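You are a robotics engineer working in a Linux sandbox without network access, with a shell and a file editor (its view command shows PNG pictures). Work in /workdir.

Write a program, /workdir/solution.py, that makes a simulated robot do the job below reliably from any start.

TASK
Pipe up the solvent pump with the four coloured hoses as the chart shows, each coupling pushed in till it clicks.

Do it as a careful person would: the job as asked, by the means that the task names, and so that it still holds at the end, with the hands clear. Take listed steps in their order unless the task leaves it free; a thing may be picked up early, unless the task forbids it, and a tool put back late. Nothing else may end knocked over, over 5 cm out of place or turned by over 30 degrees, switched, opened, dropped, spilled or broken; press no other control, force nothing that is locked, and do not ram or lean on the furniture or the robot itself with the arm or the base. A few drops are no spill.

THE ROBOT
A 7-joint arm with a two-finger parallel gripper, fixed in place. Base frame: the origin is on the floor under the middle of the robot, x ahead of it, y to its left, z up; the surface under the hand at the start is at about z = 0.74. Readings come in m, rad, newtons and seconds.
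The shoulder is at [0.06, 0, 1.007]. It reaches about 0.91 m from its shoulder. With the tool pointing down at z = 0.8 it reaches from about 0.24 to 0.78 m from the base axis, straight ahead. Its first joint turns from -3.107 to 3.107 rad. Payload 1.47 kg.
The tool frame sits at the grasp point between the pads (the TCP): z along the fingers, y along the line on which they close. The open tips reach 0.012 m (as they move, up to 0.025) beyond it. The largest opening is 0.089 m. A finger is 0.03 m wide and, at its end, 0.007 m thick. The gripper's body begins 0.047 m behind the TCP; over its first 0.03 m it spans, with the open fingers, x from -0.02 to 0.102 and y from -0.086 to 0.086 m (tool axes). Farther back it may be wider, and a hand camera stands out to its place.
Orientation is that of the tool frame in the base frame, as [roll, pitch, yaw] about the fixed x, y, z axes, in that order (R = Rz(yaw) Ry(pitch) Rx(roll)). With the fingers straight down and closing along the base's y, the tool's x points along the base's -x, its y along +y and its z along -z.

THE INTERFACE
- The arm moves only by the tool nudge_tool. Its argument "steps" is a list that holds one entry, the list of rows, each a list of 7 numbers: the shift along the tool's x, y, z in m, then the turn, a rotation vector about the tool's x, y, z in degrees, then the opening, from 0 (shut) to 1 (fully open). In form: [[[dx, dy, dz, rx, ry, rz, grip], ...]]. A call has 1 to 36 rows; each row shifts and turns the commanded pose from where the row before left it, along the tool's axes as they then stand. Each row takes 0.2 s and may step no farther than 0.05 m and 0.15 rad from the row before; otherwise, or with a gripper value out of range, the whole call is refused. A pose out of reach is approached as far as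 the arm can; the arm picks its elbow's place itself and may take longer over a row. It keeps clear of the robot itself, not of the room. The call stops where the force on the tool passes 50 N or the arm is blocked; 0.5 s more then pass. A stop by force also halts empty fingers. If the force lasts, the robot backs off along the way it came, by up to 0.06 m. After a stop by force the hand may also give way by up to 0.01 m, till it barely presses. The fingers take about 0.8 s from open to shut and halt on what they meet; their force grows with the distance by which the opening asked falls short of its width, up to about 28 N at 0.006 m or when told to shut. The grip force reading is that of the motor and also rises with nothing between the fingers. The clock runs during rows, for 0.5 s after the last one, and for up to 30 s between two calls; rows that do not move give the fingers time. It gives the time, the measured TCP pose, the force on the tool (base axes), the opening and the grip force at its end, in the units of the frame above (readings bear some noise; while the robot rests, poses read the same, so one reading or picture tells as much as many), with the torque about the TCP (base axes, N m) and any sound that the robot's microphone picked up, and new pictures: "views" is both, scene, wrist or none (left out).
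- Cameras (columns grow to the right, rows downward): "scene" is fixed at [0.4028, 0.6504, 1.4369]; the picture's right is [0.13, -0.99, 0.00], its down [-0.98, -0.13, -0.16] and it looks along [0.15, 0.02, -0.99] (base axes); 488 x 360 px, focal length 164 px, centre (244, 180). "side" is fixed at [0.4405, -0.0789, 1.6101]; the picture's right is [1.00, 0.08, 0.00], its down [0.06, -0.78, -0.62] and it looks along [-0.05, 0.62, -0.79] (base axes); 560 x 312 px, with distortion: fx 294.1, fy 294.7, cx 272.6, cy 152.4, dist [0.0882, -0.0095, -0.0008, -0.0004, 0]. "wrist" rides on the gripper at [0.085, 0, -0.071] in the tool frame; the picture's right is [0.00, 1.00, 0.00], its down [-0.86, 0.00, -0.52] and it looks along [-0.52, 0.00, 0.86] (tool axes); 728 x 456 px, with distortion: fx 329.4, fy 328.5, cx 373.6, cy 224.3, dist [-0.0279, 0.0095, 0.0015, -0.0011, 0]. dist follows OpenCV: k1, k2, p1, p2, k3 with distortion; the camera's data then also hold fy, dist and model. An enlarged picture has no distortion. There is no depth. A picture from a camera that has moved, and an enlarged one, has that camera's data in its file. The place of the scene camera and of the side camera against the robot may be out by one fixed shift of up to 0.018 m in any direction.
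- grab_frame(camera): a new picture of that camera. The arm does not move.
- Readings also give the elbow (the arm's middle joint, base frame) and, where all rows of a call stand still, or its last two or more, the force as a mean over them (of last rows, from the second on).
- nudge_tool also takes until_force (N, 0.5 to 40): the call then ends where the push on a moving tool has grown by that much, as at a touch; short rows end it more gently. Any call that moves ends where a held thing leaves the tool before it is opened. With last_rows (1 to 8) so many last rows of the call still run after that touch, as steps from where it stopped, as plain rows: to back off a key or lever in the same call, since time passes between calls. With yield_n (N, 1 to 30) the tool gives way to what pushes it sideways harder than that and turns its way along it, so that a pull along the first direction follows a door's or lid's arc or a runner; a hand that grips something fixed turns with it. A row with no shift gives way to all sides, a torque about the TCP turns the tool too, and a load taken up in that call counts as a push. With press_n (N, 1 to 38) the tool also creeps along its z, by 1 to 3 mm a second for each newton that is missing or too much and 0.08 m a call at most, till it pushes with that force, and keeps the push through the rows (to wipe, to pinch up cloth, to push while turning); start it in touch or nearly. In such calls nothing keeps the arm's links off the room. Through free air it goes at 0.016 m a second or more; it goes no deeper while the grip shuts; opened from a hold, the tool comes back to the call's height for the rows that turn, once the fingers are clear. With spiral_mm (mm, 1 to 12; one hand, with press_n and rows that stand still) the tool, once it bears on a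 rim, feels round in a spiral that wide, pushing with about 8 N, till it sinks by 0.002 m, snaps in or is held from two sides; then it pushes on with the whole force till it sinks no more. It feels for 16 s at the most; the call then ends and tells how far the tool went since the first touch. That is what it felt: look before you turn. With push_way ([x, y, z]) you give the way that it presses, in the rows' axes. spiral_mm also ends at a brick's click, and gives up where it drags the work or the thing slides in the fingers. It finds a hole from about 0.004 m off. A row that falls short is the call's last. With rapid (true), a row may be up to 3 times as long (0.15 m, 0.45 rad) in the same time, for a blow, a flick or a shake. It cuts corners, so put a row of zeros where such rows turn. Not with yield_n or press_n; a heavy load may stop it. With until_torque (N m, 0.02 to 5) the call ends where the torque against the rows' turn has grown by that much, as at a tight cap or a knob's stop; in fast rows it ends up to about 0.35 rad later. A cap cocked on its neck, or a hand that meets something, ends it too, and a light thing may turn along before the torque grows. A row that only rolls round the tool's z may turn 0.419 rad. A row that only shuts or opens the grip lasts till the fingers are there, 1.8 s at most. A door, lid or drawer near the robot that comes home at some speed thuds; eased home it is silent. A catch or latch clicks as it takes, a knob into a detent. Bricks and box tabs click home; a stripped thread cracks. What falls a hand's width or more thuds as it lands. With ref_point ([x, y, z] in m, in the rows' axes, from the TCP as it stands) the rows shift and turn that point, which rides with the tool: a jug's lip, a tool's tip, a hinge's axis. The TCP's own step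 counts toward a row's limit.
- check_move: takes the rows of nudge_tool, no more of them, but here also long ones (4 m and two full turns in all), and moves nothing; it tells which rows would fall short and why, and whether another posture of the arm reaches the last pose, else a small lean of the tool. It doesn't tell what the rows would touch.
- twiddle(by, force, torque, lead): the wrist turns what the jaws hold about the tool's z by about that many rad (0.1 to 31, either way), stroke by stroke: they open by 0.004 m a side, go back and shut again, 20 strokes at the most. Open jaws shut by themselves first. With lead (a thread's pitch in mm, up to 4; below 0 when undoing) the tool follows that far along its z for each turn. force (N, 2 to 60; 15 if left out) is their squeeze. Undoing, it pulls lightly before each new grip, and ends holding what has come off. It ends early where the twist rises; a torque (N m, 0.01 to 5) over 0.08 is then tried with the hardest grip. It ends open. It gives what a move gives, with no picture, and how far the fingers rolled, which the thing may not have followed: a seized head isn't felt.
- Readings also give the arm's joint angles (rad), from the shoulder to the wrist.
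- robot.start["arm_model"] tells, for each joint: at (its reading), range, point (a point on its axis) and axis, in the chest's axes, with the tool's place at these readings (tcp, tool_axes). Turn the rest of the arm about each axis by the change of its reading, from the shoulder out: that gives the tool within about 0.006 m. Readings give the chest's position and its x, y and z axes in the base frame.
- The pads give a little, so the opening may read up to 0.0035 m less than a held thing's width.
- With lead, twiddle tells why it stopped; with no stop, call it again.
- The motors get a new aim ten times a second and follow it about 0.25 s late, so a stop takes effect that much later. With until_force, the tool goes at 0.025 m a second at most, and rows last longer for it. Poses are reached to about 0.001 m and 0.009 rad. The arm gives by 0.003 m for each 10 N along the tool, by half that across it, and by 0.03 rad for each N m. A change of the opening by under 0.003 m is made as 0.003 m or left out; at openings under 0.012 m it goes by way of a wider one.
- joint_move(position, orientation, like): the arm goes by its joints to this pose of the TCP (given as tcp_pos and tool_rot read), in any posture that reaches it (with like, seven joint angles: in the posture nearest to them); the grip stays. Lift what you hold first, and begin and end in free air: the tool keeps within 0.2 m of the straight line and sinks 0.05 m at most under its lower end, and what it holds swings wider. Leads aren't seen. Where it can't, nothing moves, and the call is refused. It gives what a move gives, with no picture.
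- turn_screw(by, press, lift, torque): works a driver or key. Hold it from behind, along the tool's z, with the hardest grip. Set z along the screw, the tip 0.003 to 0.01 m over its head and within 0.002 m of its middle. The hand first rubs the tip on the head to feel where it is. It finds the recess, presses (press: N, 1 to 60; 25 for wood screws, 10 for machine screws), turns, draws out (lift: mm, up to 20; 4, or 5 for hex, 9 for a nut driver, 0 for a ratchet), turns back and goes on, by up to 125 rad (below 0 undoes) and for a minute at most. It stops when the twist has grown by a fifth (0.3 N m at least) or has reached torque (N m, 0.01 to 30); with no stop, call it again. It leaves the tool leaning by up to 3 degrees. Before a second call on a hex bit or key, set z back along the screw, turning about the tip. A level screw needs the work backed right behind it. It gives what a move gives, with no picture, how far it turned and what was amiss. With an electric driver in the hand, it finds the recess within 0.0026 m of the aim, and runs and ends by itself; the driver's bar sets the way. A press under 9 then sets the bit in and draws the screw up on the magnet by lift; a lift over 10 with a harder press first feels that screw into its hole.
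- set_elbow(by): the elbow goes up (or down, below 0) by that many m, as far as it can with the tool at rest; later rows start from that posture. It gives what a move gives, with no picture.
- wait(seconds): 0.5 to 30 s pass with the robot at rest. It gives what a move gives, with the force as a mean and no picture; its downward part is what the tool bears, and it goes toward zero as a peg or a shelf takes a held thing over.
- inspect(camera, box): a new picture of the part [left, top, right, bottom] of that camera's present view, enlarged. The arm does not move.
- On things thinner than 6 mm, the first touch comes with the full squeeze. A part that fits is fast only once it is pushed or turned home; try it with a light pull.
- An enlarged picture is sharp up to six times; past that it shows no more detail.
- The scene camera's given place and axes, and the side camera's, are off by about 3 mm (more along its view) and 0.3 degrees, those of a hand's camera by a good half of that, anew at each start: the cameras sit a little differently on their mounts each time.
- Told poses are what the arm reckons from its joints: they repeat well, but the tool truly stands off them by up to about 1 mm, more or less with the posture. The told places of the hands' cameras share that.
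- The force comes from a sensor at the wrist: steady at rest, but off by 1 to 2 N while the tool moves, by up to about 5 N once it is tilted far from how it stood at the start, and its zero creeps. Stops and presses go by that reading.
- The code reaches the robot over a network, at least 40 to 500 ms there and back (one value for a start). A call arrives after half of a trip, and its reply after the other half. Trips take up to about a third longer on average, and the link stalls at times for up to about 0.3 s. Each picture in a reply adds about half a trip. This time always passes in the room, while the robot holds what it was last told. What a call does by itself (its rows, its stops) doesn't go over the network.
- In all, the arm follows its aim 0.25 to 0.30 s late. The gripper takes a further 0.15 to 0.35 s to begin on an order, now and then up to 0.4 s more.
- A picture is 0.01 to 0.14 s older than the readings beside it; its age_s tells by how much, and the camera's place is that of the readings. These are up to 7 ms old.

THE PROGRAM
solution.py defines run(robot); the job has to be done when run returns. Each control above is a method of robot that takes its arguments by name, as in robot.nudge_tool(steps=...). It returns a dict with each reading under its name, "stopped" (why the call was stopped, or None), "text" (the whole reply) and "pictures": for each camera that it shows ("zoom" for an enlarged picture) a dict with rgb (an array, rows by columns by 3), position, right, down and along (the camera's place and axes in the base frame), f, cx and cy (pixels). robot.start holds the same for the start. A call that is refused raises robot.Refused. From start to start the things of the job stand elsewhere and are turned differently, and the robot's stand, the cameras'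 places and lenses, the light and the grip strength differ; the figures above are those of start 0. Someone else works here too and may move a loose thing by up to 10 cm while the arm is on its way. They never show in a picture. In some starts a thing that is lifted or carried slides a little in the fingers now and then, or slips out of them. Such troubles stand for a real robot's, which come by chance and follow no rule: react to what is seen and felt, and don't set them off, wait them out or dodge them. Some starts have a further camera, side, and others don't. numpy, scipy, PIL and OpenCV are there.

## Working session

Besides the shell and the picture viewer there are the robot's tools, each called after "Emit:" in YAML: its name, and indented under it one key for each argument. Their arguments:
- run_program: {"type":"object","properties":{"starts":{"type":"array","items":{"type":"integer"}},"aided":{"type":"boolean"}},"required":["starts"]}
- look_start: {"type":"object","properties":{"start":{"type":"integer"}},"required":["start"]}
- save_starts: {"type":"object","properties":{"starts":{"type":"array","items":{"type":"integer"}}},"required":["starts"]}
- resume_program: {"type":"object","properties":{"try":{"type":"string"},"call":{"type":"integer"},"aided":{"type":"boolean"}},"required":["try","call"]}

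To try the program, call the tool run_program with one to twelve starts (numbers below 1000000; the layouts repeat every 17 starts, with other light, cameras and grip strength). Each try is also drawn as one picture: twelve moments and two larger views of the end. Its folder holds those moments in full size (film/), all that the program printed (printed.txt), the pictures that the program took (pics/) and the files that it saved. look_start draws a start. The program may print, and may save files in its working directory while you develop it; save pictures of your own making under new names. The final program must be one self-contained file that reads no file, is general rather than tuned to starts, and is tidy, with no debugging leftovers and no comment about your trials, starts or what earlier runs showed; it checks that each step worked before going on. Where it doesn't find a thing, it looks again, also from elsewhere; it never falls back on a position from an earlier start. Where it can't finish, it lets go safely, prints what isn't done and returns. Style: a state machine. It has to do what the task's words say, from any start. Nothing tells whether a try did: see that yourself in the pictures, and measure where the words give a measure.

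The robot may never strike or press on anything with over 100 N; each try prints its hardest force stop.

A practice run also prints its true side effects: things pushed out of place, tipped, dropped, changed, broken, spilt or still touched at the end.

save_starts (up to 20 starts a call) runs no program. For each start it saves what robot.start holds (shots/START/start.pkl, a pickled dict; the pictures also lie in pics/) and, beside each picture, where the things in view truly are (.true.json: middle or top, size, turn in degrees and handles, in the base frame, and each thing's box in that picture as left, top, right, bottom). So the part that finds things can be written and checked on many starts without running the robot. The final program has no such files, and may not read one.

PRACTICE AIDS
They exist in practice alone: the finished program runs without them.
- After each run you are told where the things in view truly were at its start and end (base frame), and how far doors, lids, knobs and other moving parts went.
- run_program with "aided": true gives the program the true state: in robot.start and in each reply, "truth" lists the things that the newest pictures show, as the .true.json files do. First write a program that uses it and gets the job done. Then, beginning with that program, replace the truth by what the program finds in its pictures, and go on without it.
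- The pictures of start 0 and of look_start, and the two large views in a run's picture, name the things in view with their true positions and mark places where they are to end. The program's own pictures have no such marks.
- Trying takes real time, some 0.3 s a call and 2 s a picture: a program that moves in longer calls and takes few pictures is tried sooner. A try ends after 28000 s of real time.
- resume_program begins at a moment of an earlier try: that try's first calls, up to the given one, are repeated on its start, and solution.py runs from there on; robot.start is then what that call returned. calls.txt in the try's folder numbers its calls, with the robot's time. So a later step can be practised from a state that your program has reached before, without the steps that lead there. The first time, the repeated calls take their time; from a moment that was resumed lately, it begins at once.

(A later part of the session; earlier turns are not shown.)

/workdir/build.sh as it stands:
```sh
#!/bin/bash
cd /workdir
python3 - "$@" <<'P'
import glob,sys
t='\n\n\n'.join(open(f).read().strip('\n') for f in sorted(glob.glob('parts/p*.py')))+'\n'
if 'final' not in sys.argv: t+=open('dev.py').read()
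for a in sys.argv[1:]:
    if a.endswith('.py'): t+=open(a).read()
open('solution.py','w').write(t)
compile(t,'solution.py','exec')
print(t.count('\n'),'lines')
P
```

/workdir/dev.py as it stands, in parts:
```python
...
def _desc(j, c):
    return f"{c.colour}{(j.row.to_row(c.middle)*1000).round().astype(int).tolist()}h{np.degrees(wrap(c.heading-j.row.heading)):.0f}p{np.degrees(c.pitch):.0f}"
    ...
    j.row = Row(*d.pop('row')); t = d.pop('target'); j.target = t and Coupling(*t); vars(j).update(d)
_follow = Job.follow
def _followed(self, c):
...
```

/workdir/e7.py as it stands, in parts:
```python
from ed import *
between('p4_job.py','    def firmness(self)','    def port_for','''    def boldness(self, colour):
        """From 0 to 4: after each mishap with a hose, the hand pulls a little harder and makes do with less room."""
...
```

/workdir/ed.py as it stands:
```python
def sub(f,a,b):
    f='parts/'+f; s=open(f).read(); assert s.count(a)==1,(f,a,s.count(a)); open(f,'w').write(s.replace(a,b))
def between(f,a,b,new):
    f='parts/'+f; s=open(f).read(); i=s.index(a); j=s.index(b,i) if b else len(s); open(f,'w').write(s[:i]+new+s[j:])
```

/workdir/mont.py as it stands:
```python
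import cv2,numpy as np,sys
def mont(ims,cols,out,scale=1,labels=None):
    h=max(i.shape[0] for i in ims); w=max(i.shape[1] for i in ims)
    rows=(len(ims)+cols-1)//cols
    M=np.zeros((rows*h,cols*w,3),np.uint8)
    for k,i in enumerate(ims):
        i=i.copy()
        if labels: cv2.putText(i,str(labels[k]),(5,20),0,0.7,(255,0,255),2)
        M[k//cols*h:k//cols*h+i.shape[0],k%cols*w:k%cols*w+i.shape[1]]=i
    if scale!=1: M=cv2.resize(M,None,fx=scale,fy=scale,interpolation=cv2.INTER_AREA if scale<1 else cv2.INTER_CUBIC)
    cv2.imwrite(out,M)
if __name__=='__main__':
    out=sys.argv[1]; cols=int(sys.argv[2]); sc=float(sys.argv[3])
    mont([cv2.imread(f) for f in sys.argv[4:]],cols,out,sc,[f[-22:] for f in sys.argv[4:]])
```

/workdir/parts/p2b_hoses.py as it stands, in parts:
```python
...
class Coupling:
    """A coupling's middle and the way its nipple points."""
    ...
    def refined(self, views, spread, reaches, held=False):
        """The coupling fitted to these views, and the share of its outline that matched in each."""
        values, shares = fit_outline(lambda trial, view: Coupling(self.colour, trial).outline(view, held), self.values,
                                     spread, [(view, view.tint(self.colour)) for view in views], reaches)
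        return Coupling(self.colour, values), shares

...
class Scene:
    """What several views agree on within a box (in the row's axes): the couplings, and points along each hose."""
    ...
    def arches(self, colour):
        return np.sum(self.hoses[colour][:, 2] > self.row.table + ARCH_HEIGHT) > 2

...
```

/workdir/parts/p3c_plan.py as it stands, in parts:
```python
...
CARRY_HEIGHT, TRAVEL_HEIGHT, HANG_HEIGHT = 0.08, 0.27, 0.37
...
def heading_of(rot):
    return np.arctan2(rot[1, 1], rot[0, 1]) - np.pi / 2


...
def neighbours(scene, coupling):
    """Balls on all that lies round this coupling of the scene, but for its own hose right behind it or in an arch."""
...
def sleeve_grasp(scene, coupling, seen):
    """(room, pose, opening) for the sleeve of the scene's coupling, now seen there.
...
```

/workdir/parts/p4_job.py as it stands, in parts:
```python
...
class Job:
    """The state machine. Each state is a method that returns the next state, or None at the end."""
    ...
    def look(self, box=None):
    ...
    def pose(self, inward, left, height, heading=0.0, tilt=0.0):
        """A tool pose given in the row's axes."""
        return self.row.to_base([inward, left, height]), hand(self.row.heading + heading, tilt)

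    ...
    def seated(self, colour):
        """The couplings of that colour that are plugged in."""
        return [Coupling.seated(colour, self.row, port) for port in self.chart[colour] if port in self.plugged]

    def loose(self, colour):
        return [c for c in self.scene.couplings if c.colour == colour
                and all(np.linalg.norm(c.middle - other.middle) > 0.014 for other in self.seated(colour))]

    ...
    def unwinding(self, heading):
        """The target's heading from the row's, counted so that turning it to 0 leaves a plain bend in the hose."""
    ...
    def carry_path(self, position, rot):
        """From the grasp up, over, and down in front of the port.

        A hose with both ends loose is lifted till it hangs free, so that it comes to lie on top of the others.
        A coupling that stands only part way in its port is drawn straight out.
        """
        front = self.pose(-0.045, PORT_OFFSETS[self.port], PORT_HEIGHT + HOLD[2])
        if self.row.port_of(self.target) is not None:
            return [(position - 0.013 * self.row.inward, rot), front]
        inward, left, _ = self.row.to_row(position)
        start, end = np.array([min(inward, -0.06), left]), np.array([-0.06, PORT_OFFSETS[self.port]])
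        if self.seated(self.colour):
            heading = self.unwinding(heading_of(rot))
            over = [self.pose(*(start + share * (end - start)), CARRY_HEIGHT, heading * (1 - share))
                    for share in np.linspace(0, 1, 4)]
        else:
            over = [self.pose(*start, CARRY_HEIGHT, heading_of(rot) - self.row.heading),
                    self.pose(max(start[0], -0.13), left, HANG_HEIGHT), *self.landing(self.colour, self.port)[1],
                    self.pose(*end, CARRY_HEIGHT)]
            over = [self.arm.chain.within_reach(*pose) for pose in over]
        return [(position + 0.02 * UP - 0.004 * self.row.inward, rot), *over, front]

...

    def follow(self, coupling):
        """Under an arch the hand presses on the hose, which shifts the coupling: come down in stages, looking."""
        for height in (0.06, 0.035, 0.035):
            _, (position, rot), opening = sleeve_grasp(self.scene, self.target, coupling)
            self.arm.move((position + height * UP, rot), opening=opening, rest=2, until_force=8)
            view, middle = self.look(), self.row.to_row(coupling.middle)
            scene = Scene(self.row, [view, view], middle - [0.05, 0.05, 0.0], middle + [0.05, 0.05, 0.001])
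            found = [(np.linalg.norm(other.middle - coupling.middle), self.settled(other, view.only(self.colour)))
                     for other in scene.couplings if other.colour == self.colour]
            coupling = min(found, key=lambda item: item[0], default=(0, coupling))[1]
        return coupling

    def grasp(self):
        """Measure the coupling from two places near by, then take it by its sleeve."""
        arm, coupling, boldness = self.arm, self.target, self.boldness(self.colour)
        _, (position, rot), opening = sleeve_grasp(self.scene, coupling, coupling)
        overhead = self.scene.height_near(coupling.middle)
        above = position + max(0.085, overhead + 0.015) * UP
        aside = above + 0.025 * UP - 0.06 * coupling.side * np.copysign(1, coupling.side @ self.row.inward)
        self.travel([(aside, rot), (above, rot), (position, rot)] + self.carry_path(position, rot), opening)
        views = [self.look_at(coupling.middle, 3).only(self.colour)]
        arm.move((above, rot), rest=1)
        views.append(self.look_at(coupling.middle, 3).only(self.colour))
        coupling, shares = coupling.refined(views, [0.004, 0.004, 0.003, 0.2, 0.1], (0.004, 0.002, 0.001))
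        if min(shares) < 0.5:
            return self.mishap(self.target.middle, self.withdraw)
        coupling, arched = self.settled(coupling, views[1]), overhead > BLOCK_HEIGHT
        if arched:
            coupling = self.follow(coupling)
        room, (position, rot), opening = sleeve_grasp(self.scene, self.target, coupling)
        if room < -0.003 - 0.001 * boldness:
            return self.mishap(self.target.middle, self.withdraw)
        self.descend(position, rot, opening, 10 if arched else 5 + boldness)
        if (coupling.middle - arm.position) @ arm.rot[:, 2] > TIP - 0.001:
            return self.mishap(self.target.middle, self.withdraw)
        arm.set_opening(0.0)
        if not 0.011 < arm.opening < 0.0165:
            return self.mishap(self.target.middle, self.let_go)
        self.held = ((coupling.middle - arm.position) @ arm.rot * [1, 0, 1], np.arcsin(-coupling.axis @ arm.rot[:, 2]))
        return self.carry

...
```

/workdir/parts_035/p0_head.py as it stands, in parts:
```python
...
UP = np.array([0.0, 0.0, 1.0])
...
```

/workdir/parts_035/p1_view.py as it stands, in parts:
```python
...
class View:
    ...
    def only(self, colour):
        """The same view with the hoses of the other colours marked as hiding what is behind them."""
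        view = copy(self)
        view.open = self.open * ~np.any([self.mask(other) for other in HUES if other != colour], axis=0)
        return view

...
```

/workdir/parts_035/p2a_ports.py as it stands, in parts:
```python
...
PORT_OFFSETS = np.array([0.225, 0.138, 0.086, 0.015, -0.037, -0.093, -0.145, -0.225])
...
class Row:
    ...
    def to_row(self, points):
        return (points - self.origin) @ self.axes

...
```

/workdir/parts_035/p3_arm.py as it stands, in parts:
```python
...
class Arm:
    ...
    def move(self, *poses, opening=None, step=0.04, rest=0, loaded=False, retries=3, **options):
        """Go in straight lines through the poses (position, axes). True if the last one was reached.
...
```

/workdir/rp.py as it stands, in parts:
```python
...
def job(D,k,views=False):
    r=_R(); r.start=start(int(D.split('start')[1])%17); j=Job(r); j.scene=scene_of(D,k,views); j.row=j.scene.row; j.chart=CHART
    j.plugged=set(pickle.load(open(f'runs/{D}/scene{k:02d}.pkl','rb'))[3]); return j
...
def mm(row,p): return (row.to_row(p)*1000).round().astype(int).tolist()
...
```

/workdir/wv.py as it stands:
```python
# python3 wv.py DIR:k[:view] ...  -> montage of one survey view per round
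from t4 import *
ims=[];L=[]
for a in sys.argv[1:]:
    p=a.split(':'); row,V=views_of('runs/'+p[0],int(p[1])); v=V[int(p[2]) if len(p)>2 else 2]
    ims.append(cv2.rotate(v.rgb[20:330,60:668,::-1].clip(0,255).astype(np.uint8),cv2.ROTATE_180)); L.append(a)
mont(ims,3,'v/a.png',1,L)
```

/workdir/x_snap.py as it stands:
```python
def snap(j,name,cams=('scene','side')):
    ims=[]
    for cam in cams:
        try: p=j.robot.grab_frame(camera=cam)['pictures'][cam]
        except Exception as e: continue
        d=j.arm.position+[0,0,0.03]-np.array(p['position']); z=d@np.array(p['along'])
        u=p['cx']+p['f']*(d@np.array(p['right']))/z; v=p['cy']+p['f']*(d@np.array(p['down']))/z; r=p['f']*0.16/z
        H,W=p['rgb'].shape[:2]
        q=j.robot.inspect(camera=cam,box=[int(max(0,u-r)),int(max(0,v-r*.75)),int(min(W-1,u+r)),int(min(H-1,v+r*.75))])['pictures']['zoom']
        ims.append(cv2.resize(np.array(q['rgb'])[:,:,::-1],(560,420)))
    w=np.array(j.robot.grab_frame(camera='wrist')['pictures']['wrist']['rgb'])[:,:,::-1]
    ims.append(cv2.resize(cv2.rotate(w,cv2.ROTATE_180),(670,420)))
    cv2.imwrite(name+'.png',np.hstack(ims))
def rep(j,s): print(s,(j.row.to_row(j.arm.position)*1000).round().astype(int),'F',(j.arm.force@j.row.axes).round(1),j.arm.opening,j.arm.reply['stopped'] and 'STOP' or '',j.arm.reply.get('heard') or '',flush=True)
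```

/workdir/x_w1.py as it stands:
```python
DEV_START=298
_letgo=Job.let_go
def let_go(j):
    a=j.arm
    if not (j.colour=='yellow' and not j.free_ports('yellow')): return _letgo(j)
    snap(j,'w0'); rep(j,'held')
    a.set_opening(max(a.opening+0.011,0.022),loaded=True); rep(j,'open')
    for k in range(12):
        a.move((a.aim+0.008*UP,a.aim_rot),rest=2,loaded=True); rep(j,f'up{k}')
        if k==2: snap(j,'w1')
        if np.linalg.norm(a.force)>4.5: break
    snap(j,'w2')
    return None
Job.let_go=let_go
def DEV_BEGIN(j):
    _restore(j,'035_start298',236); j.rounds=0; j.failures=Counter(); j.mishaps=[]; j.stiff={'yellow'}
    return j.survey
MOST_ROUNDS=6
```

Emit:
resume_program:
  try: "035_start298"
  call: 236

```text
start 298: the program ran to its end; ended at 842 s after 156 calls; force stops 0; side effects: sl yellow hose is still touched; picture: runs/037_start298/film.png
truly, at the start (base frame, m): green hose middle [0.372, 0.08, 0.745]; green coupling middle [0.418, 0.174, 0.748], turned -55.0 degrees; green coupling middle [0.476, 0.088, 0.747], turned -56.0 degrees; red hose middle [0.319, 0.074, 0.743]; red coupling middle [0.414, 0.117, 0.747], turned -97.0 degrees; red coupling middle [0.404, 0.014, 0.747], turned -95.0 degrees; blue hose middle [0.356, -0.072, 0.743]; blue coupling middle [0.454, -0.035, 0.747], turned -99.0 degrees; blue coupling middle [0.438, -0.137, 0.747], turned -98.0 degrees; yellow hose middle [0.568, -0.178, 0.805]; yellow coupling middle [0.597, -0.144, 0.75], turned -95.0 degrees; yellow coupling middle [0.578, -0.256, 0.748], turned -94.0 degrees
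truly, at the end (base frame, m): green hose middle [0.323, 0.195, 0.743]; green coupling middle [0.409, 0.263, 0.747], turned -82.0 degrees; green coupling middle [0.417, 0.146, 0.747], turned -84.0 degrees; red hose middle [0.398, -0.196, 0.756]; red coupling middle [0.488, -0.155, 0.77], turned -90.0 degrees; red coupling middle [0.488, -0.235, 0.77], turned -90.0 degrees; blue hose middle [0.321, 0.263, 0.745]; blue coupling middle [0.413, 0.216, 0.747], turned -83.0 degrees; yellow hose middle [0.479, 0.022, 0.802]; yellow coupling middle [0.488, 0.077, 0.772], turned -90.0 degrees; yellow coupling middle [0.488, -0.102, 0.77], turned -92.0 degrees
held [-20  86  49] F [-3.4  1.5  0.2] 0.0149  
open [-20  85  48] F [-1.6 -0.7 -0.8] 0.0251  
up0 [-20  85  54] F [-0.8 -2.8 -3.6] 0.0248
```

```bash
cd /workdir; python3 sm.py runs/037_start298 | cut -c1-170; python3 -c "
import cv2,numpy as np
cv2.imwrite('v/a.png',np.vstack([cv2.imread('runs/037_start298/w%d.png'%k) for k in (0,2)]))"
```

```text
== runs/037_start298
#1@10 grasp yellow[-118,-54,7]h-10p3>5 z30.4 ALIGNFAIL
#2@54 grasp yellow[-91,-73,7]h-18p3>5 z25.8 OK14N
#3@107 grasp yellow[-80,-25,7]h10p2>2 z26.1 OK16N
```

View /workdir/v/a.png

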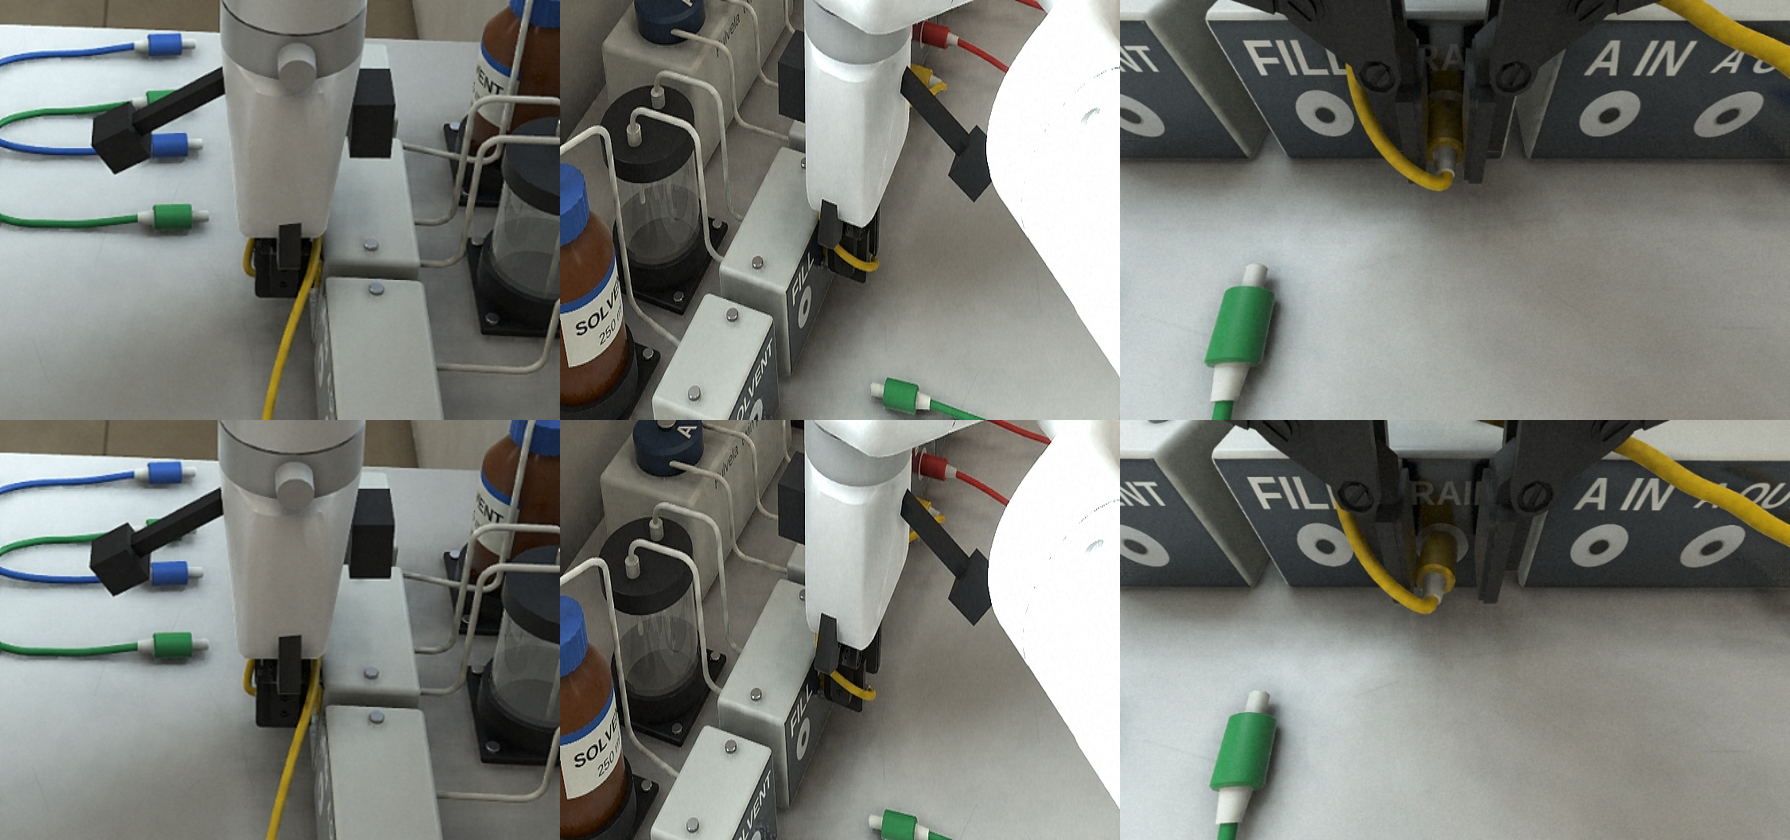

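```bash
cd /workdir && grep -av "choose" runs/037_start298/log.txt | head -8 | cut -c1-200; python3 - <<'E'
from rp import *
j=job('035_start298',7); sc=j.scene
print(sc.arches('yellow'), [mm(j.row,c.middle) for c in j.loose('yellow')])
for c in j.loose('yellow'):
    r,(p,R),o=sleeve_grasp(sc,c,c); print(r,mm(j.row,p),o); B=neighbours(sc,c); print(np.c_[j.row.to_row(B[:,:3])*1000,B[:,3]*1000].round().astype(int).tolist())
print(sorted(mm(j.row,p) for p in sc.hoses['yellow']))
E
```

```text
[10 t554 r24] survey: #1 yellow[-118, -54, 7]h-10p3 yellow[-128, 40, 11]h-1p16 green[-83, 156, 8]h6p4 green[-91, 273, 8]h8p4 blue[-92, 340, 8]h5p5 blue[-86, 227, 8]h5p8 | in [6, 7] gaps {6: -0.0, 7: 0
[10 t554 r24] next_option: grasp yellow yellow[-118, -54, 7]h-10p3 5
      follow from yellow[-119, -54, 7]h-13p-0
      follow saw ['yellow[-111, -56, 12]h-13p31'] -> yellow[-111, -56, 12]h-13p31
[26 t581 r62] grasp:  sh [0.97 1.  ] open 0.0152 z 30.4 held (array([-4.2,  0. , 23.1]), 0.03) -> carry
[39 t622 r131] align:  sh [0.32, 0.27, 0.32, 0.41, 0.47] held [-0.  0. 12.] -> put_down
      call 41 nudge_tool stopped: stopped in row 6: the force on the tool changed by as much a [-0.1, 1.4, 0.1]
[41 t627 r139] put_down: 
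True [[-121, -53, 7], [-127, 40, 11]]
0.02 [-129, -51, 26] 0.032
[]
0.02 [-139, 41, 29] 0.032
[]
[[-154, -8, 79], [-154, -3, 86], [-154, 2, 92], [-154, 48, 7], [-154, 53, 9], [-154, 60, 16], [-154, 65, 22], [-153, -14, 67], [-153, -10, 74], [-153, 8, 96], [-153, 12, 100], [-153, 17, 103], [-153, 45, 6], [-153, 70, 29], [-151, -17, 58], [-151, 26, 108], [-151, 29, 109], [-150, -20, 53], [-149, -24, 45], [-149, 38, 110], [-149, 42, 109], [-149, 78, 43], [-148, -26, 40], [-148, 47, 108], [-148, 80, 48], [-147, -39, 18], [-147, -35, 24], [-147, 53, 105], [-147, 58, 102], [-146, -43, 11], [-146, -42, 13], [-146, 63, 98], [-146, 68, 94], [-146, 82, 58], [-146, 83, 60], [-145, 73, 89], [-144, 78, 84], [-144, 81, 78], [-144, 82, 74]]
```

```bash
cd /workdir && grep -a "follow" runs/035_start298/log.txt | head -10 | cut -c1-160; ls runs/037_start298/pics | grep png | head -24 | tr '\n' ' '; python3 - <<'E'
from mont import *
import glob
F=sorted(glob.glob('runs/037_start298/pics/*.png'))
F=[f for f in F if 'scene' not in f and 'side' not in f]
print(F[6:15])
mont([cv2.resize(cv2.rotate(cv2.imread(f),cv2.ROTATE_180),(560,350)) for f in F[7:15]],4,'v/a.png',0.85,[f.split('/')[-1] for f in F[7:15]])
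E
```

```text
      follow from yellow[-122, -52, 7]h-17p-0
      follow saw ['yellow[-113, -55, 12]h-16p29'] -> yellow[-113, -55, 12]h-16p29
      follow from yellow[-90, -77, 8]h-19p-0
      follow saw ['yellow[-82, -80, 12]h-20p31', 'yellow[-109, -26, 11]h-176p18'] -> yellow[-82, -80, 12]h-20p31
      follow from yellow[-90, -87, 8]h-25p-3
      follow saw ['yellow[-85, -90, 12]h-25p26'] -> yellow[-85, -90, 12]h-25p26
      follow from yellow[-78, -79, 8]h-18p-0
      follow saw ['yellow[-78, -79, 7]h-18p-0', 'yellow[-78, -79, 7]h-18p-0', 'yellow[-78, -79, 7]h-18p-0'] -> yellow[-78, -79, 7]h-18p-0
      follow from yellow[-79, -27, 7]h-0p-0
      follow saw ['yellow[-79, -28, 7]h-1p-0', 'yellow[-79, -28, 7]h-1p-0', 'yellow[-79, -28, 7]h-1p-0'] -> yellow[-79, -28, 7]h-1p-0
280_wrist.png 282_wrist.png 284_wrist.png 287_wrist.png 289_wrist.png 291_wrist.png 295_zoom.png 297_zoom.png 299_wrist.png 301_wrist.png 303_wrist.png 321_wrist.png 322_zoom.png 329_wrist.png 332_wrist.png 334_wrist.png 336_wrist.png 338_wrist.png 342_zoom.png 344_zoom.png 346_wrist.png 348_wrist.png 350_wrist.png 368_wrist.png ['runs/037_start298/pics/295_zoom.png', 'runs/037_start298/pics/297_zoom.png', 'runs/037_start298/pics/299_wrist.png', 'runs/037_start298/pics/301_wrist.png', 'runs/037_start298/pics/303_wrist.png', 'runs/037_start298/pics/321_wrist.png', 'runs/037_start298/pics/322_zoom.png', 'runs/037_start298/pics/329_wrist.png', 'runs/037_start298/pics/332_wrist.png']
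```

View /workdir/v/a.png

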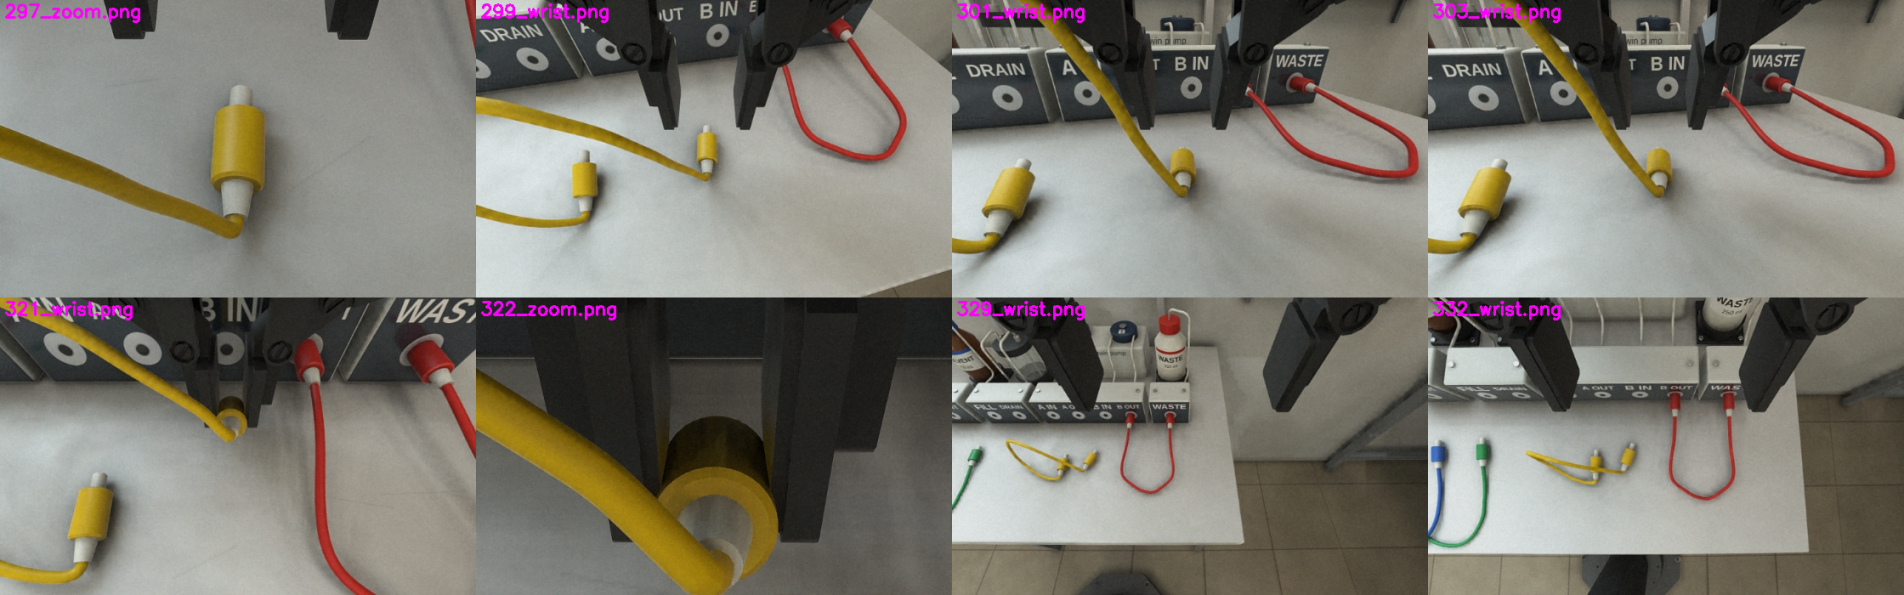

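```bash
cd /workdir && cat > x_e.py <<'E'
from ed import *
between('p4_job.py',"    def follow(self, coupling):","    def grasp(self):",'''    def relocated(self, coupling, view):
        """Where the view shows a coupling that may have slid, its height and its pitch staying as they were."""
        middle, fits = self.row.to_row(coupling.middle), []
        scene = Scene(self.row, [view, view], middle - [0.05, 0.05, 0.0], middle + [0.05, 0.05, 0.001])
        for other in [coupling] + [other for other in scene.couplings if other.colour == self.colour]:
            ray = other.middle - view.position
            spot = view.position + ray * (coupling.middle - view.position)[2] / ray[2]
            fit, (share,) = Coupling(self.colour, [*spot, other.heading, coupling.pitch]).refined(
                [view.only(self.colour)], [0.004, 0.004, 1e-6, 0.2, 1e-6], (0.004, 0.002, 0.001))
            fits.append((share - 6 * np.linalg.norm(fit.middle - coupling.middle), fit))
        return max([(0.4, coupling)] + fits, key=lambda item: item[0])[1]

    def follow(self, coupling):
        """Under an arch the hand presses on the hose, which shifts the coupling: come down in stages, looking."""
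        for height in (0.06, 0.035, 0.035):
            _, (position, rot), opening = sleeve_grasp(self.scene, self.target, coupling)
            self.arm.move((position + height * UP, rot), opening=opening, rest=2, until_force=8)
            coupling = self.relocated(coupling, self.look())
        return coupling

''')
sub('p4_job.py',"""        if self.seated(self.colour):
            heading = self.unwinding(heading_of(rot))
            over = [self.pose(*(start + share * (end - start)), CARRY_HEIGHT, heading * (1 - share))
                    for share in np.linspace(0, 1, 4)]
""","""        if self.seated(self.colour):
            heading = self.unwinding(heading_of(rot))
            way = [(*(start + share * (end - start)), CARRY_HEIGHT) for share in np.linspace(0, 1, 4)]
            if self.colour in self.stiff:
                midway = PORT_OFFSETS[self.chart[self.colour]].mean()
                way = [way[0], (-0.07, midway, 0.25), (0.03, midway, 0.25), (0.03, end[1], 0.19), (0.02, end[1], 0.115),
                       (*end, 0.11)]
            over = [self.pose(*point, heading * max(0.0, 1 - index / 3)) for index, point in enumerate(way)]
""")
sub('p4_job.py',"""        A coupling that stands only part way in its port is drawn straight out.
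""","""        A coupling that stands only part way in its port is drawn straight out. The second end of a stiff hose is
        lifted out of its arch and comes down from over the blocks, so that the arch stays behind the fingers.
""")
E
python3 x_e.py; python3 - <<'E'
s=open('dev.py').read()
i=s.index('_follow = Job.follow')
s=s[:i]+'''_reloc = Job.relocated
def _relocated(self, c, v):
    r = _reloc(self, c, v); print('      follow', _desc(self, c), '->', _desc(self, r), file=log, flush=True); return r
Job.relocated = _relocated
'''
open('dev.py','w').write(s)
E
cat t4.py | head -30
```

```text
# offline replay of surveys: python3 t4.py run k...
from lib import *
import time,re
def views_of(D,k,nv=int(os.environ.get('NV',5))):
    rv,off,white,plugged,n=pickle.load(open(f'{D}/scene{k:02d}.pkl','rb'))[:5]
    W=[f for f in sorted(glob.glob(D+'/pics/*wrist.png'),key=lambda f:int(os.path.basename(f).split('_')[0]))]
    calls=[l.split() for l in open(D+'/calls.txt')]; calls=[c for c in calls if c and c[0].isdigit()]
    if not os.path.basename(W[0]).startswith('000'):
        last=pickle.load(open(D+'/states.pkl','rb')); shift=int(calls[-1][0])-max(last)
        cnt=len(W)-sum(1 for c in calls if int(c[0])>n+shift and c[3]=='grab_frame')
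    else: cnt=1+sum(1 for c in calls if int(c[0])<=n and c[3]=='grab_frame')
    W=W[cnt-nv:cnt]
    V=[]
    for f in W:
        p=load(f); v=View(p,off,white)
        R=np.array([-0.8556*v.axes[1]-0.5176*v.axes[2],v.axes[0],-0.5176*v.axes[1]+0.8556*v.axes[2]]).T
        P=p['position']-R@[.085,0,-.07]
        for side in (1,-1):
            c=finger_corners(.0887,side)*[1.05,1,1]
            for a in range(0,len(c)-4,4): v.hide(P+c[a:a+8]@R.T)
        V.append(v)
    return Row(*rv),V
def desc(row,c): return f"{c.colour}{(row.to_row(c.middle)*1000).round().astype(int).tolist()}h{np.degrees(wrap(c.heading-row.heading)):.0f}p{np.degrees(c.pitch):.0f}"
if __name__=='__main__':
    D=sys.argv[1]; ims=[]
    for k in map(int,sys.argv[2:]):
        row,V=views_of(D,k); t=time.time()
        sc=Scene(row,V,(-.33,-.42,.0025),(.04,.42,.07))
        print(k,round(time.time()-t,1),{c:len(p) for c,p in sc.hoses.items()})
        for c in sc.couplings:
```

```bash
cd /workdir && ./build.sh x_snap.py x_w1.py
```

```text
1702 lines
```

Emit:
resume_program:
  try: "035_start298"
  call: 236

```text
start 298: the program ran to its end; ended at 1226 s after 338 calls; force stops 0; side effects: none; picture: runs/038_start298/film.png
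truly, at the start (base frame, m): green hose middle [0.372, 0.08, 0.745]; green coupling middle [0.418, 0.174, 0.748], turned -55.0 degrees; green coupling middle [0.476, 0.088, 0.747], turned -56.0 degrees; red hose middle [0.319, 0.074, 0.743]; red coupling middle [0.414, 0.117, 0.747], turned -97.0 degrees; red coupling middle [0.404, 0.014, 0.747], turned -95.0 degrees; blue hose middle [0.356, -0.072, 0.743]; blue coupling middle [0.454, -0.035, 0.747], turned -99.0 degrees; blue coupling middle [0.438, -0.137, 0.747], turned -98.0 degrees; yellow hose middle [0.568, -0.178, 0.805]; yellow coupling middle [0.597, -0.144, 0.75], turned -95.0 degrees; yellow coupling middle [0.578, -0.256, 0.748], turned -94.0 degrees
truly, at the end (base frame, m): green hose middle [0.323, 0.195, 0.743]; green coupling middle [0.409, 0.263, 0.747], turned -82.0 degrees; green coupling middle [0.417, 0.146, 0.747], turned -84.0 degrees; red hose middle [0.398, -0.196, 0.756]; red coupling middle [0.488, -0.155, 0.77], turned -90.0 degrees; red coupling middle [0.488, -0.235, 0.77], turned -90.0 degrees; blue hose middle [0.321, 0.263, 0.745]; blue coupling middle [0.413, 0.216, 0.747], turned -83.0 degrees; yellow hose middle [0.447, -0.011, 0.78]; yellow coupling middle [0.44, 0.039, 0.752], turned 116.0 degrees; yellow coupling middle [0.488, -0.103, 0.77], turned -91.0 degrees
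Not connected: SOLVENT, FILL, DRAIN, A IN, A OUT
```

```bash
cd /workdir; python3 sm.py runs/038_start298 | cut -c1-170;  grep -av "choose" runs/038_start298/log.txt | sed 's/ green.*//' | head -60 | cut -c1-170; python3 wv.py 038_start298:2 038_start298:3 038_start298:4 038_start298:5 038_start298:6 038_start298:7
```

```text
== runs/038_start298
#1@10 grasp yellow[-118,-54,7]h-10p3>5 z26.4 OK14N
#2@58 grasp yellow[-88,-27,7]h19p0>2 z25.7 no35Nd9.0 no33Nd9.7 no12Nd0.8 no36Nd9.2 no35Nd10.9 no9Nd1.8
#3@169 grasp yellow[-69,63,10]h-164p-12>2 z35.3 no8Nd1.7 no13Nd2.6 no9Nd2.5 no9Nd2.2 no8Nd1.2 no8Nd1.0
#4@257 pull yellow o0.0 z37.8 [-111,34,38]>[-106,13] MISS
#5@284 pull yellow o0.0 z37.7 [-99,30,34]>[-101,17] MISS
#6@311 pull yellow o0.0 z37.8 [-99,44,39]>[-111,13] MISS
#7@337
[10 t554 r19] survey: #1 yellow[-118, -54, 7]h-10p3 yellow[-128, 40, 11]h-1p16
[10 t554 r19] next_option: grasp yellow yellow[-118, -54, 7]h-10p3 5
[20 t575 r33] grasp:  sh [0.83 0.86] open 0.0149 z 26.4 held (array([-6.7,  0. , 18.9]), 0.0) -> carry
[33 t616 r94] align:  sh [0.86, 0.55, 0.41, 0.45, 0.55] held [-6.7 -0.2 18.7] -> push
[42 t630 r112] push: snap 0.5/3(-1,-1) 1.6/4(-1,-2) 2.7/6(-2,-1) 4.5/6(0,2) 4.7/9(-0,0) 5.2/11(-0,1) 6.2/14(-1,-1) 10.1/10(-0,2) off [1.1 1.2] -> try_seat
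[45 t635 r118] try_seat: -0.1/-4 0.1/9 0.0/0 ok
[58 t662 r152] survey: #2 yellow[-88, -27, 7]h19p0
[58 t662 r152] next_option: grasp yellow yellow[-88, -27, 7]h19p0 2
      follow yellow[-88, -27, 7]h16p-0 -> yellow[-88, -27, 7]h16p-0
      follow yellow[-88, -27, 7]h16p-0 -> yellow[-88, -27, 7]h16p-0
      follow yellow[-88, -27, 7]h16p-0 -> yellow[-88, -27, 7]h16p-0
[74 t693 r183] grasp:  sh [0.83 0.83] open 0.0149 z 25.7 held (array([-7.4,  0. , 18.2]), -0.0) -> carry
[85 t726 r260] align:  sh [0.41, 0.82, 0.36, 0.82, 0.45] held [-1.9  0.1 18.1] -> push
[98 t748 r303] push:  2.0/3(-0,-1) 3.3/5(-0,-2) 4.9/6(-0,-0) 5.3/7(-0,1) 6.3/11(-1,-1) 6.7/13(-1,-0) 9.0/15(-0,1) 9.0/20(-1,0) 9.0/26(-2,-2) 9.0/30(-2,-2) 9.0/35(-2,-1) -
[100 t748 r306] align:  sh [0.86, 0.86, 0.32, 0.5, 0.41] held [-1.8 -0.  18.2] -> push
[112 t768 r342] push:  2.4/3(-1,-2) 3.7/5(-0,-0) 5.5/5(-0,0) 6.6/9(-1,-1) 7.2/12(-1,-1) 7.7/14(-1,-0) 9.6/15(-1,0) 9.7/20(-1,0) 9.7/26(-2,-2) 9.7/33(-1,-2) -15.6/-0(-0,-0
[114 t768 r345] align:  sh [0.91, 0.91, 0.45, 0.59, 0.41] held [-1.7  0.3 18.2] -> push
[118 t776 r360] push:  0.8/6(1,-1) 0.8/12(-1,-3) -15.6/-0(0,-0) off [ 0.  -0.1] -> align
[120 t776 r364] align:  sh [0.86, 0.82, 0.41, 0.45, 0.41] held [-1.9 -0.2 18.2] -> push
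[133 t798 r403] push:  0.9/2(-1,2) 2.3/5(-2,3) 3.8/6(-2,2) 5.6/8(-1,2) 6.5/11(-1,1) 7.2/14(-1,-1) 9.1/14(-1,2) 9.2/19(-1,-0) 9.2/25(-1,-1) 9.2/31(-2,-3) 9.2/36(-1,-2) -16
[135 t798 r406] align:  sh [0.86, 0.86, 0.45, 0.55, 0.55] held [-1.7 -0.2 18.4] -> push
[148 t820 r459] push:  2.7/3(2,-1) 4.2/4(2,-0) 6.2/6(2,-0) 6.9/8(2,1) 7.9/12(-0,-1) 8.6/14(-0,0) 10.8/14(0,1) 10.8/21(-1,-2) 10.9/26(-1,-2) 10.9/31(-1,-1) 10.9/35(-1,-1) 
[150 t820 r463] align:  sh [0.91, 0.91, 0.36, 0.64, 0.5] held [-1.8  0.2 18.4] -> push
[154 t828 r485] push:  1.7/5(-0,-1) 1.8/9(-0,-2) -15.6/-0(0,0) off [1. 0.] -> put_down
      call 156 nudge_tool stopped: stopped in row 6: the force on the tool changed by as much a [-0.6, 1.0, 0.9]
[156 t832 r496] put_down: 
[169 t858 r539] survey: #3 yellow[-69, 63, 10]h-164p-12
[169 t858 r539] next_option: grasp yellow yellow[-69, 63, 10]h-164p-12 2
      follow yellow[-67, 63, 12]h-166p-11 -> yellow[-67, 63, 12]h-166p-11
      follow yellow[-67, 63, 12]h-166p-11 -> yellow[-67, 63, 12]h-166p-11
      follow yellow[-67, 63, 12]h-166p-11 -> yellow[-67, 63, 12]h-166p-11
[187 t896 r582] grasp:  sh [0.89 0.86] open 0.0158 z 35.3 held (array([-8. ,  0. , 22.5]), 0.01) -> carry
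[198 t929 r668] align:  sh [0.59, 0.36, 0.59, 0.32, 0.59] held [-10.5  -0.2  24.4] -> push
[203 t939 r686] push:  0.1/4(-2,-0) 1.5/5(-3,-0) 1.7/8(-2,-1) -14.2/-4(1,-1) off [-0.2  0.4] -> align
[205 t939 r690] align:  sh [0.59, 0.55, 0.55, 0.32, 0.55] held [-11.  -0.  25.] -> push
[211 t951 r714] push:  0.1/3(-3,1) 1.2/5(-3,1) 2.2/7(-3,0) 2.6/13(-1,-1) -14.2/-4(0,1) off [1.3 0.8] -> align
[213 t951 r717] align:  sh [0.64, 0.55, 0.55, 0.14, 0.55] held [-10.9   0.1  24.7] -> push
[218 t961 r740] push:  0.7/5(-2,-1) 1.6/6(-3,-0) 2.5/9(-2,-1) -13.8/-4(-1,0) off [ 2.1 -0.3] -> align
[220 t961 r743] align:  sh [0.64, 0.68, 0.55, 0.5, 0.55] held [-10.7  -0.2  24.8] -> push
[225 t970 r761] push:  0.2/5(-1,-1) 1.2/6(-2,-0) 2.2/9(-1,-1) -14.1/-4(1,-1) off [ 1.1 -0.3] -> align
[227 t970 r764] align:  sh [0.59, 0.59, 0.55, 0.27, 0.55] held [-10.8  -0.3  24.6] -> push
[232 t980 r787] push:  -1.2/3(-2,0) 1.1/5(-1,-0) 1.2/8(-1,-1) -15.4/-3(-0,0) off [0.8 0.2] -> align
[234 t980 r790] align:  sh [0.64, 0.55, 0.55, 0.32, 0.55] held [-11.1  -0.2  24.7] -> push
[238 t989 r811] push:  -0.5/6(-2,-1) 1.0/8(-2,-1) -14.1/-3(1,0) off [ 0.3 -0.1] -> put_down
      call 240 nudge_tool stopped: stopped in row 8: the force on the tool changed by as much a [-0.6, 0.4, 0.9]
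[240 t993 r821] put_down: 
[257 t1027 r874] survey: #4
[257 t1027 r874] next_option: prepare_pull yellow None None
      call 265 nudge_tool stopped: stopped in row 4: the force on the tool changed by as much a [-0.9, 0.6, 0.5]
[267 t1058 r903] take_hose: from 0.02 open 0.0 z 37.8 path [[-111, 34, 38], [-121, 57, 50], [-121, 57, 85], [-106, 13, 85], [-106, 13, 29]] -> let_go
[284 t1092 r957] survey: #5
[284 t1092 r957] next_option: prepare_pull yellow None None
      call 292 nudge_tool stopped: stopped in row 4: the force on the tool changed by as much a [-1.2, 0.9, 0.7]
[294 t1125 r991] take_hose: from 0.02 open 0.0 z 37.7 path [[-99, 30, 34], [-107, 53, 46], [-107, 53, 82], [-101, 17, 82], [-101, 17, 29]] -> let_go
[311 t1160 r1041] survey: #6
[311 t1160 r1041] next_option: prepare_pull yellow None None
[320 t1192 r1068] take_hose: from 0.02 open 0.0 z 37.8 path [[-99, 44, 39], [-104, 69, 51], [-104, 69, 86], [-111, 13, 86], [-111, 13, 29]] -> let_go
[337 t1226 r1123] survey: #7
[337 t1226 r1123] finish: 
```

View /workdir/v/a.png

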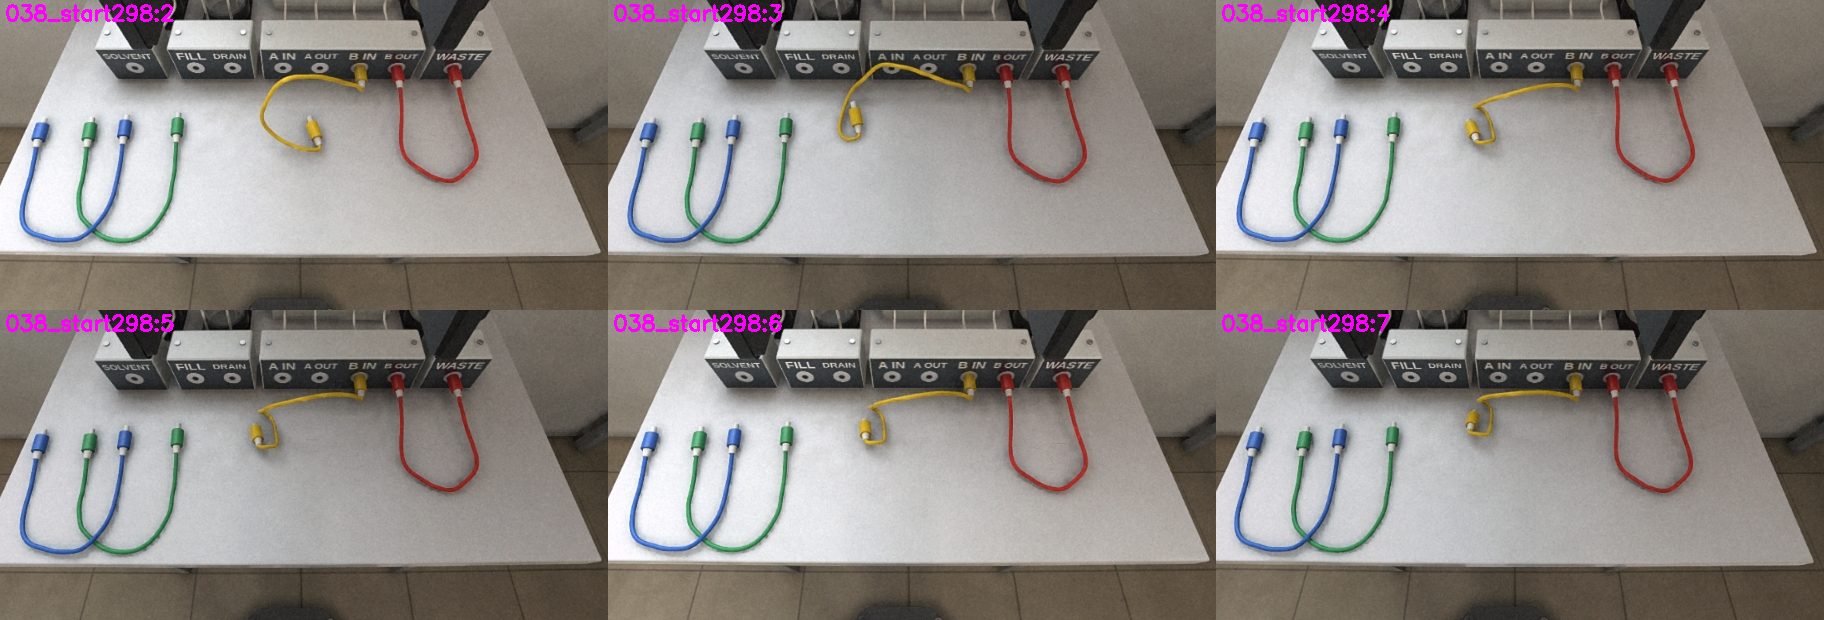

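```bash
cd /workdir && cat t20.py; python3 t20.py 038_start298:3:yellow 038_start298:4:yellow 038_start298:5:yellow 038_start298:6:yellow; python3 - <<'E'
from mont import *
import glob
F=sorted(glob.glob('runs/038_start298/pics/*.png'))
F=[f for f in F if 'scene' not in f and 'side' not in f]
Z=[i for i,f in enumerate(F) if 'zoom' in f]
S=[F[Z[5]-1],F[Z[5]],F[Z[11]],F[Z[12]],F[Z[13]-1],F[Z[13]]]
mont([cv2.resize(cv2.rotate(cv2.imread(f),cv2.ROTATE_180),(560,350)) for f in S],3,'v/a.png',0.85,[f.split('/')[-1] for f in S])
E
```

```text
# candidates for couplings in a round: python3 t20.py DIR:k:colour ...
from rp import *
ims=[];L=[]
for a in sys.argv[1:]:
    D,k,colour=a.split(':'); row,V=views_of('runs/'+D,int(k))
    log=[]; ref=Coupling.refined
    def spy(self,views,*x,**kw):
        c,s=ref(self,views,*x,**kw)
        if self.colour==colour: log.append((c,c.likeness(views),s))
        return c,s
    Coupling.refined=spy
    sc=Scene(row,V,*IN_FRONT_TALL); Coupling.refined=ref
    print(a,[desc(row,c) for c in sc.couplings if c.colour==colour])
    for c,l,s in log:
        if row.port_of(c) is None: print('    ',desc(row,c),round(l,2),np.round(s,1),round(l+0.5*np.sort(s)[-2:].mean(),2))
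038_start298:3:yellow ['yellow[-12, -92, 29]h0p-0', 'yellow[-69, 63, 10]h-164p-12']
     yellow[-69, 63, 10]h-164p-12 0.69 [0.9 0.9 0.9 0.9 0.8] 1.14
     yellow[-69, 63, 10]h16p13 0.52 [0.9 0.9 1.  1.  0.9] 1.02
038_start298:4:yellow ['yellow[-12, -92, 30]h0p-2']
     yellow[-87, 49, 7]h40p-2 0.36 [0.9 0.8 0.7 0.4 0.5] 0.8
     yellow[-86, 50, 12]h173p-35 0.37 [0.5 0.4 0.6 0.7 0.5] 0.7
038_start298:5:yellow ['yellow[-12, -93, 30]h-0p-0']
     yellow[-80, 49, 12]h17p-22 0.44 [0.9 0.9 0.9 1.  0.9] 0.92
     yellow[-77, 48, 7]h47p-5 0.49 [0.8 0.5 0.4 0.5 0.8] 0.87
038_start298:6:yellow ['yellow[-12, -93, 30]h-0p-1']
     yellow[-73, 49, 8]h36p-2 0.43 [0.7 0.5 0.4 0.5 0.6] 0.77
     yellow[-73, 52, 10]h169p-6 0.43 [0.5 0.5 0.4 0.9 0.5] 0.78
```

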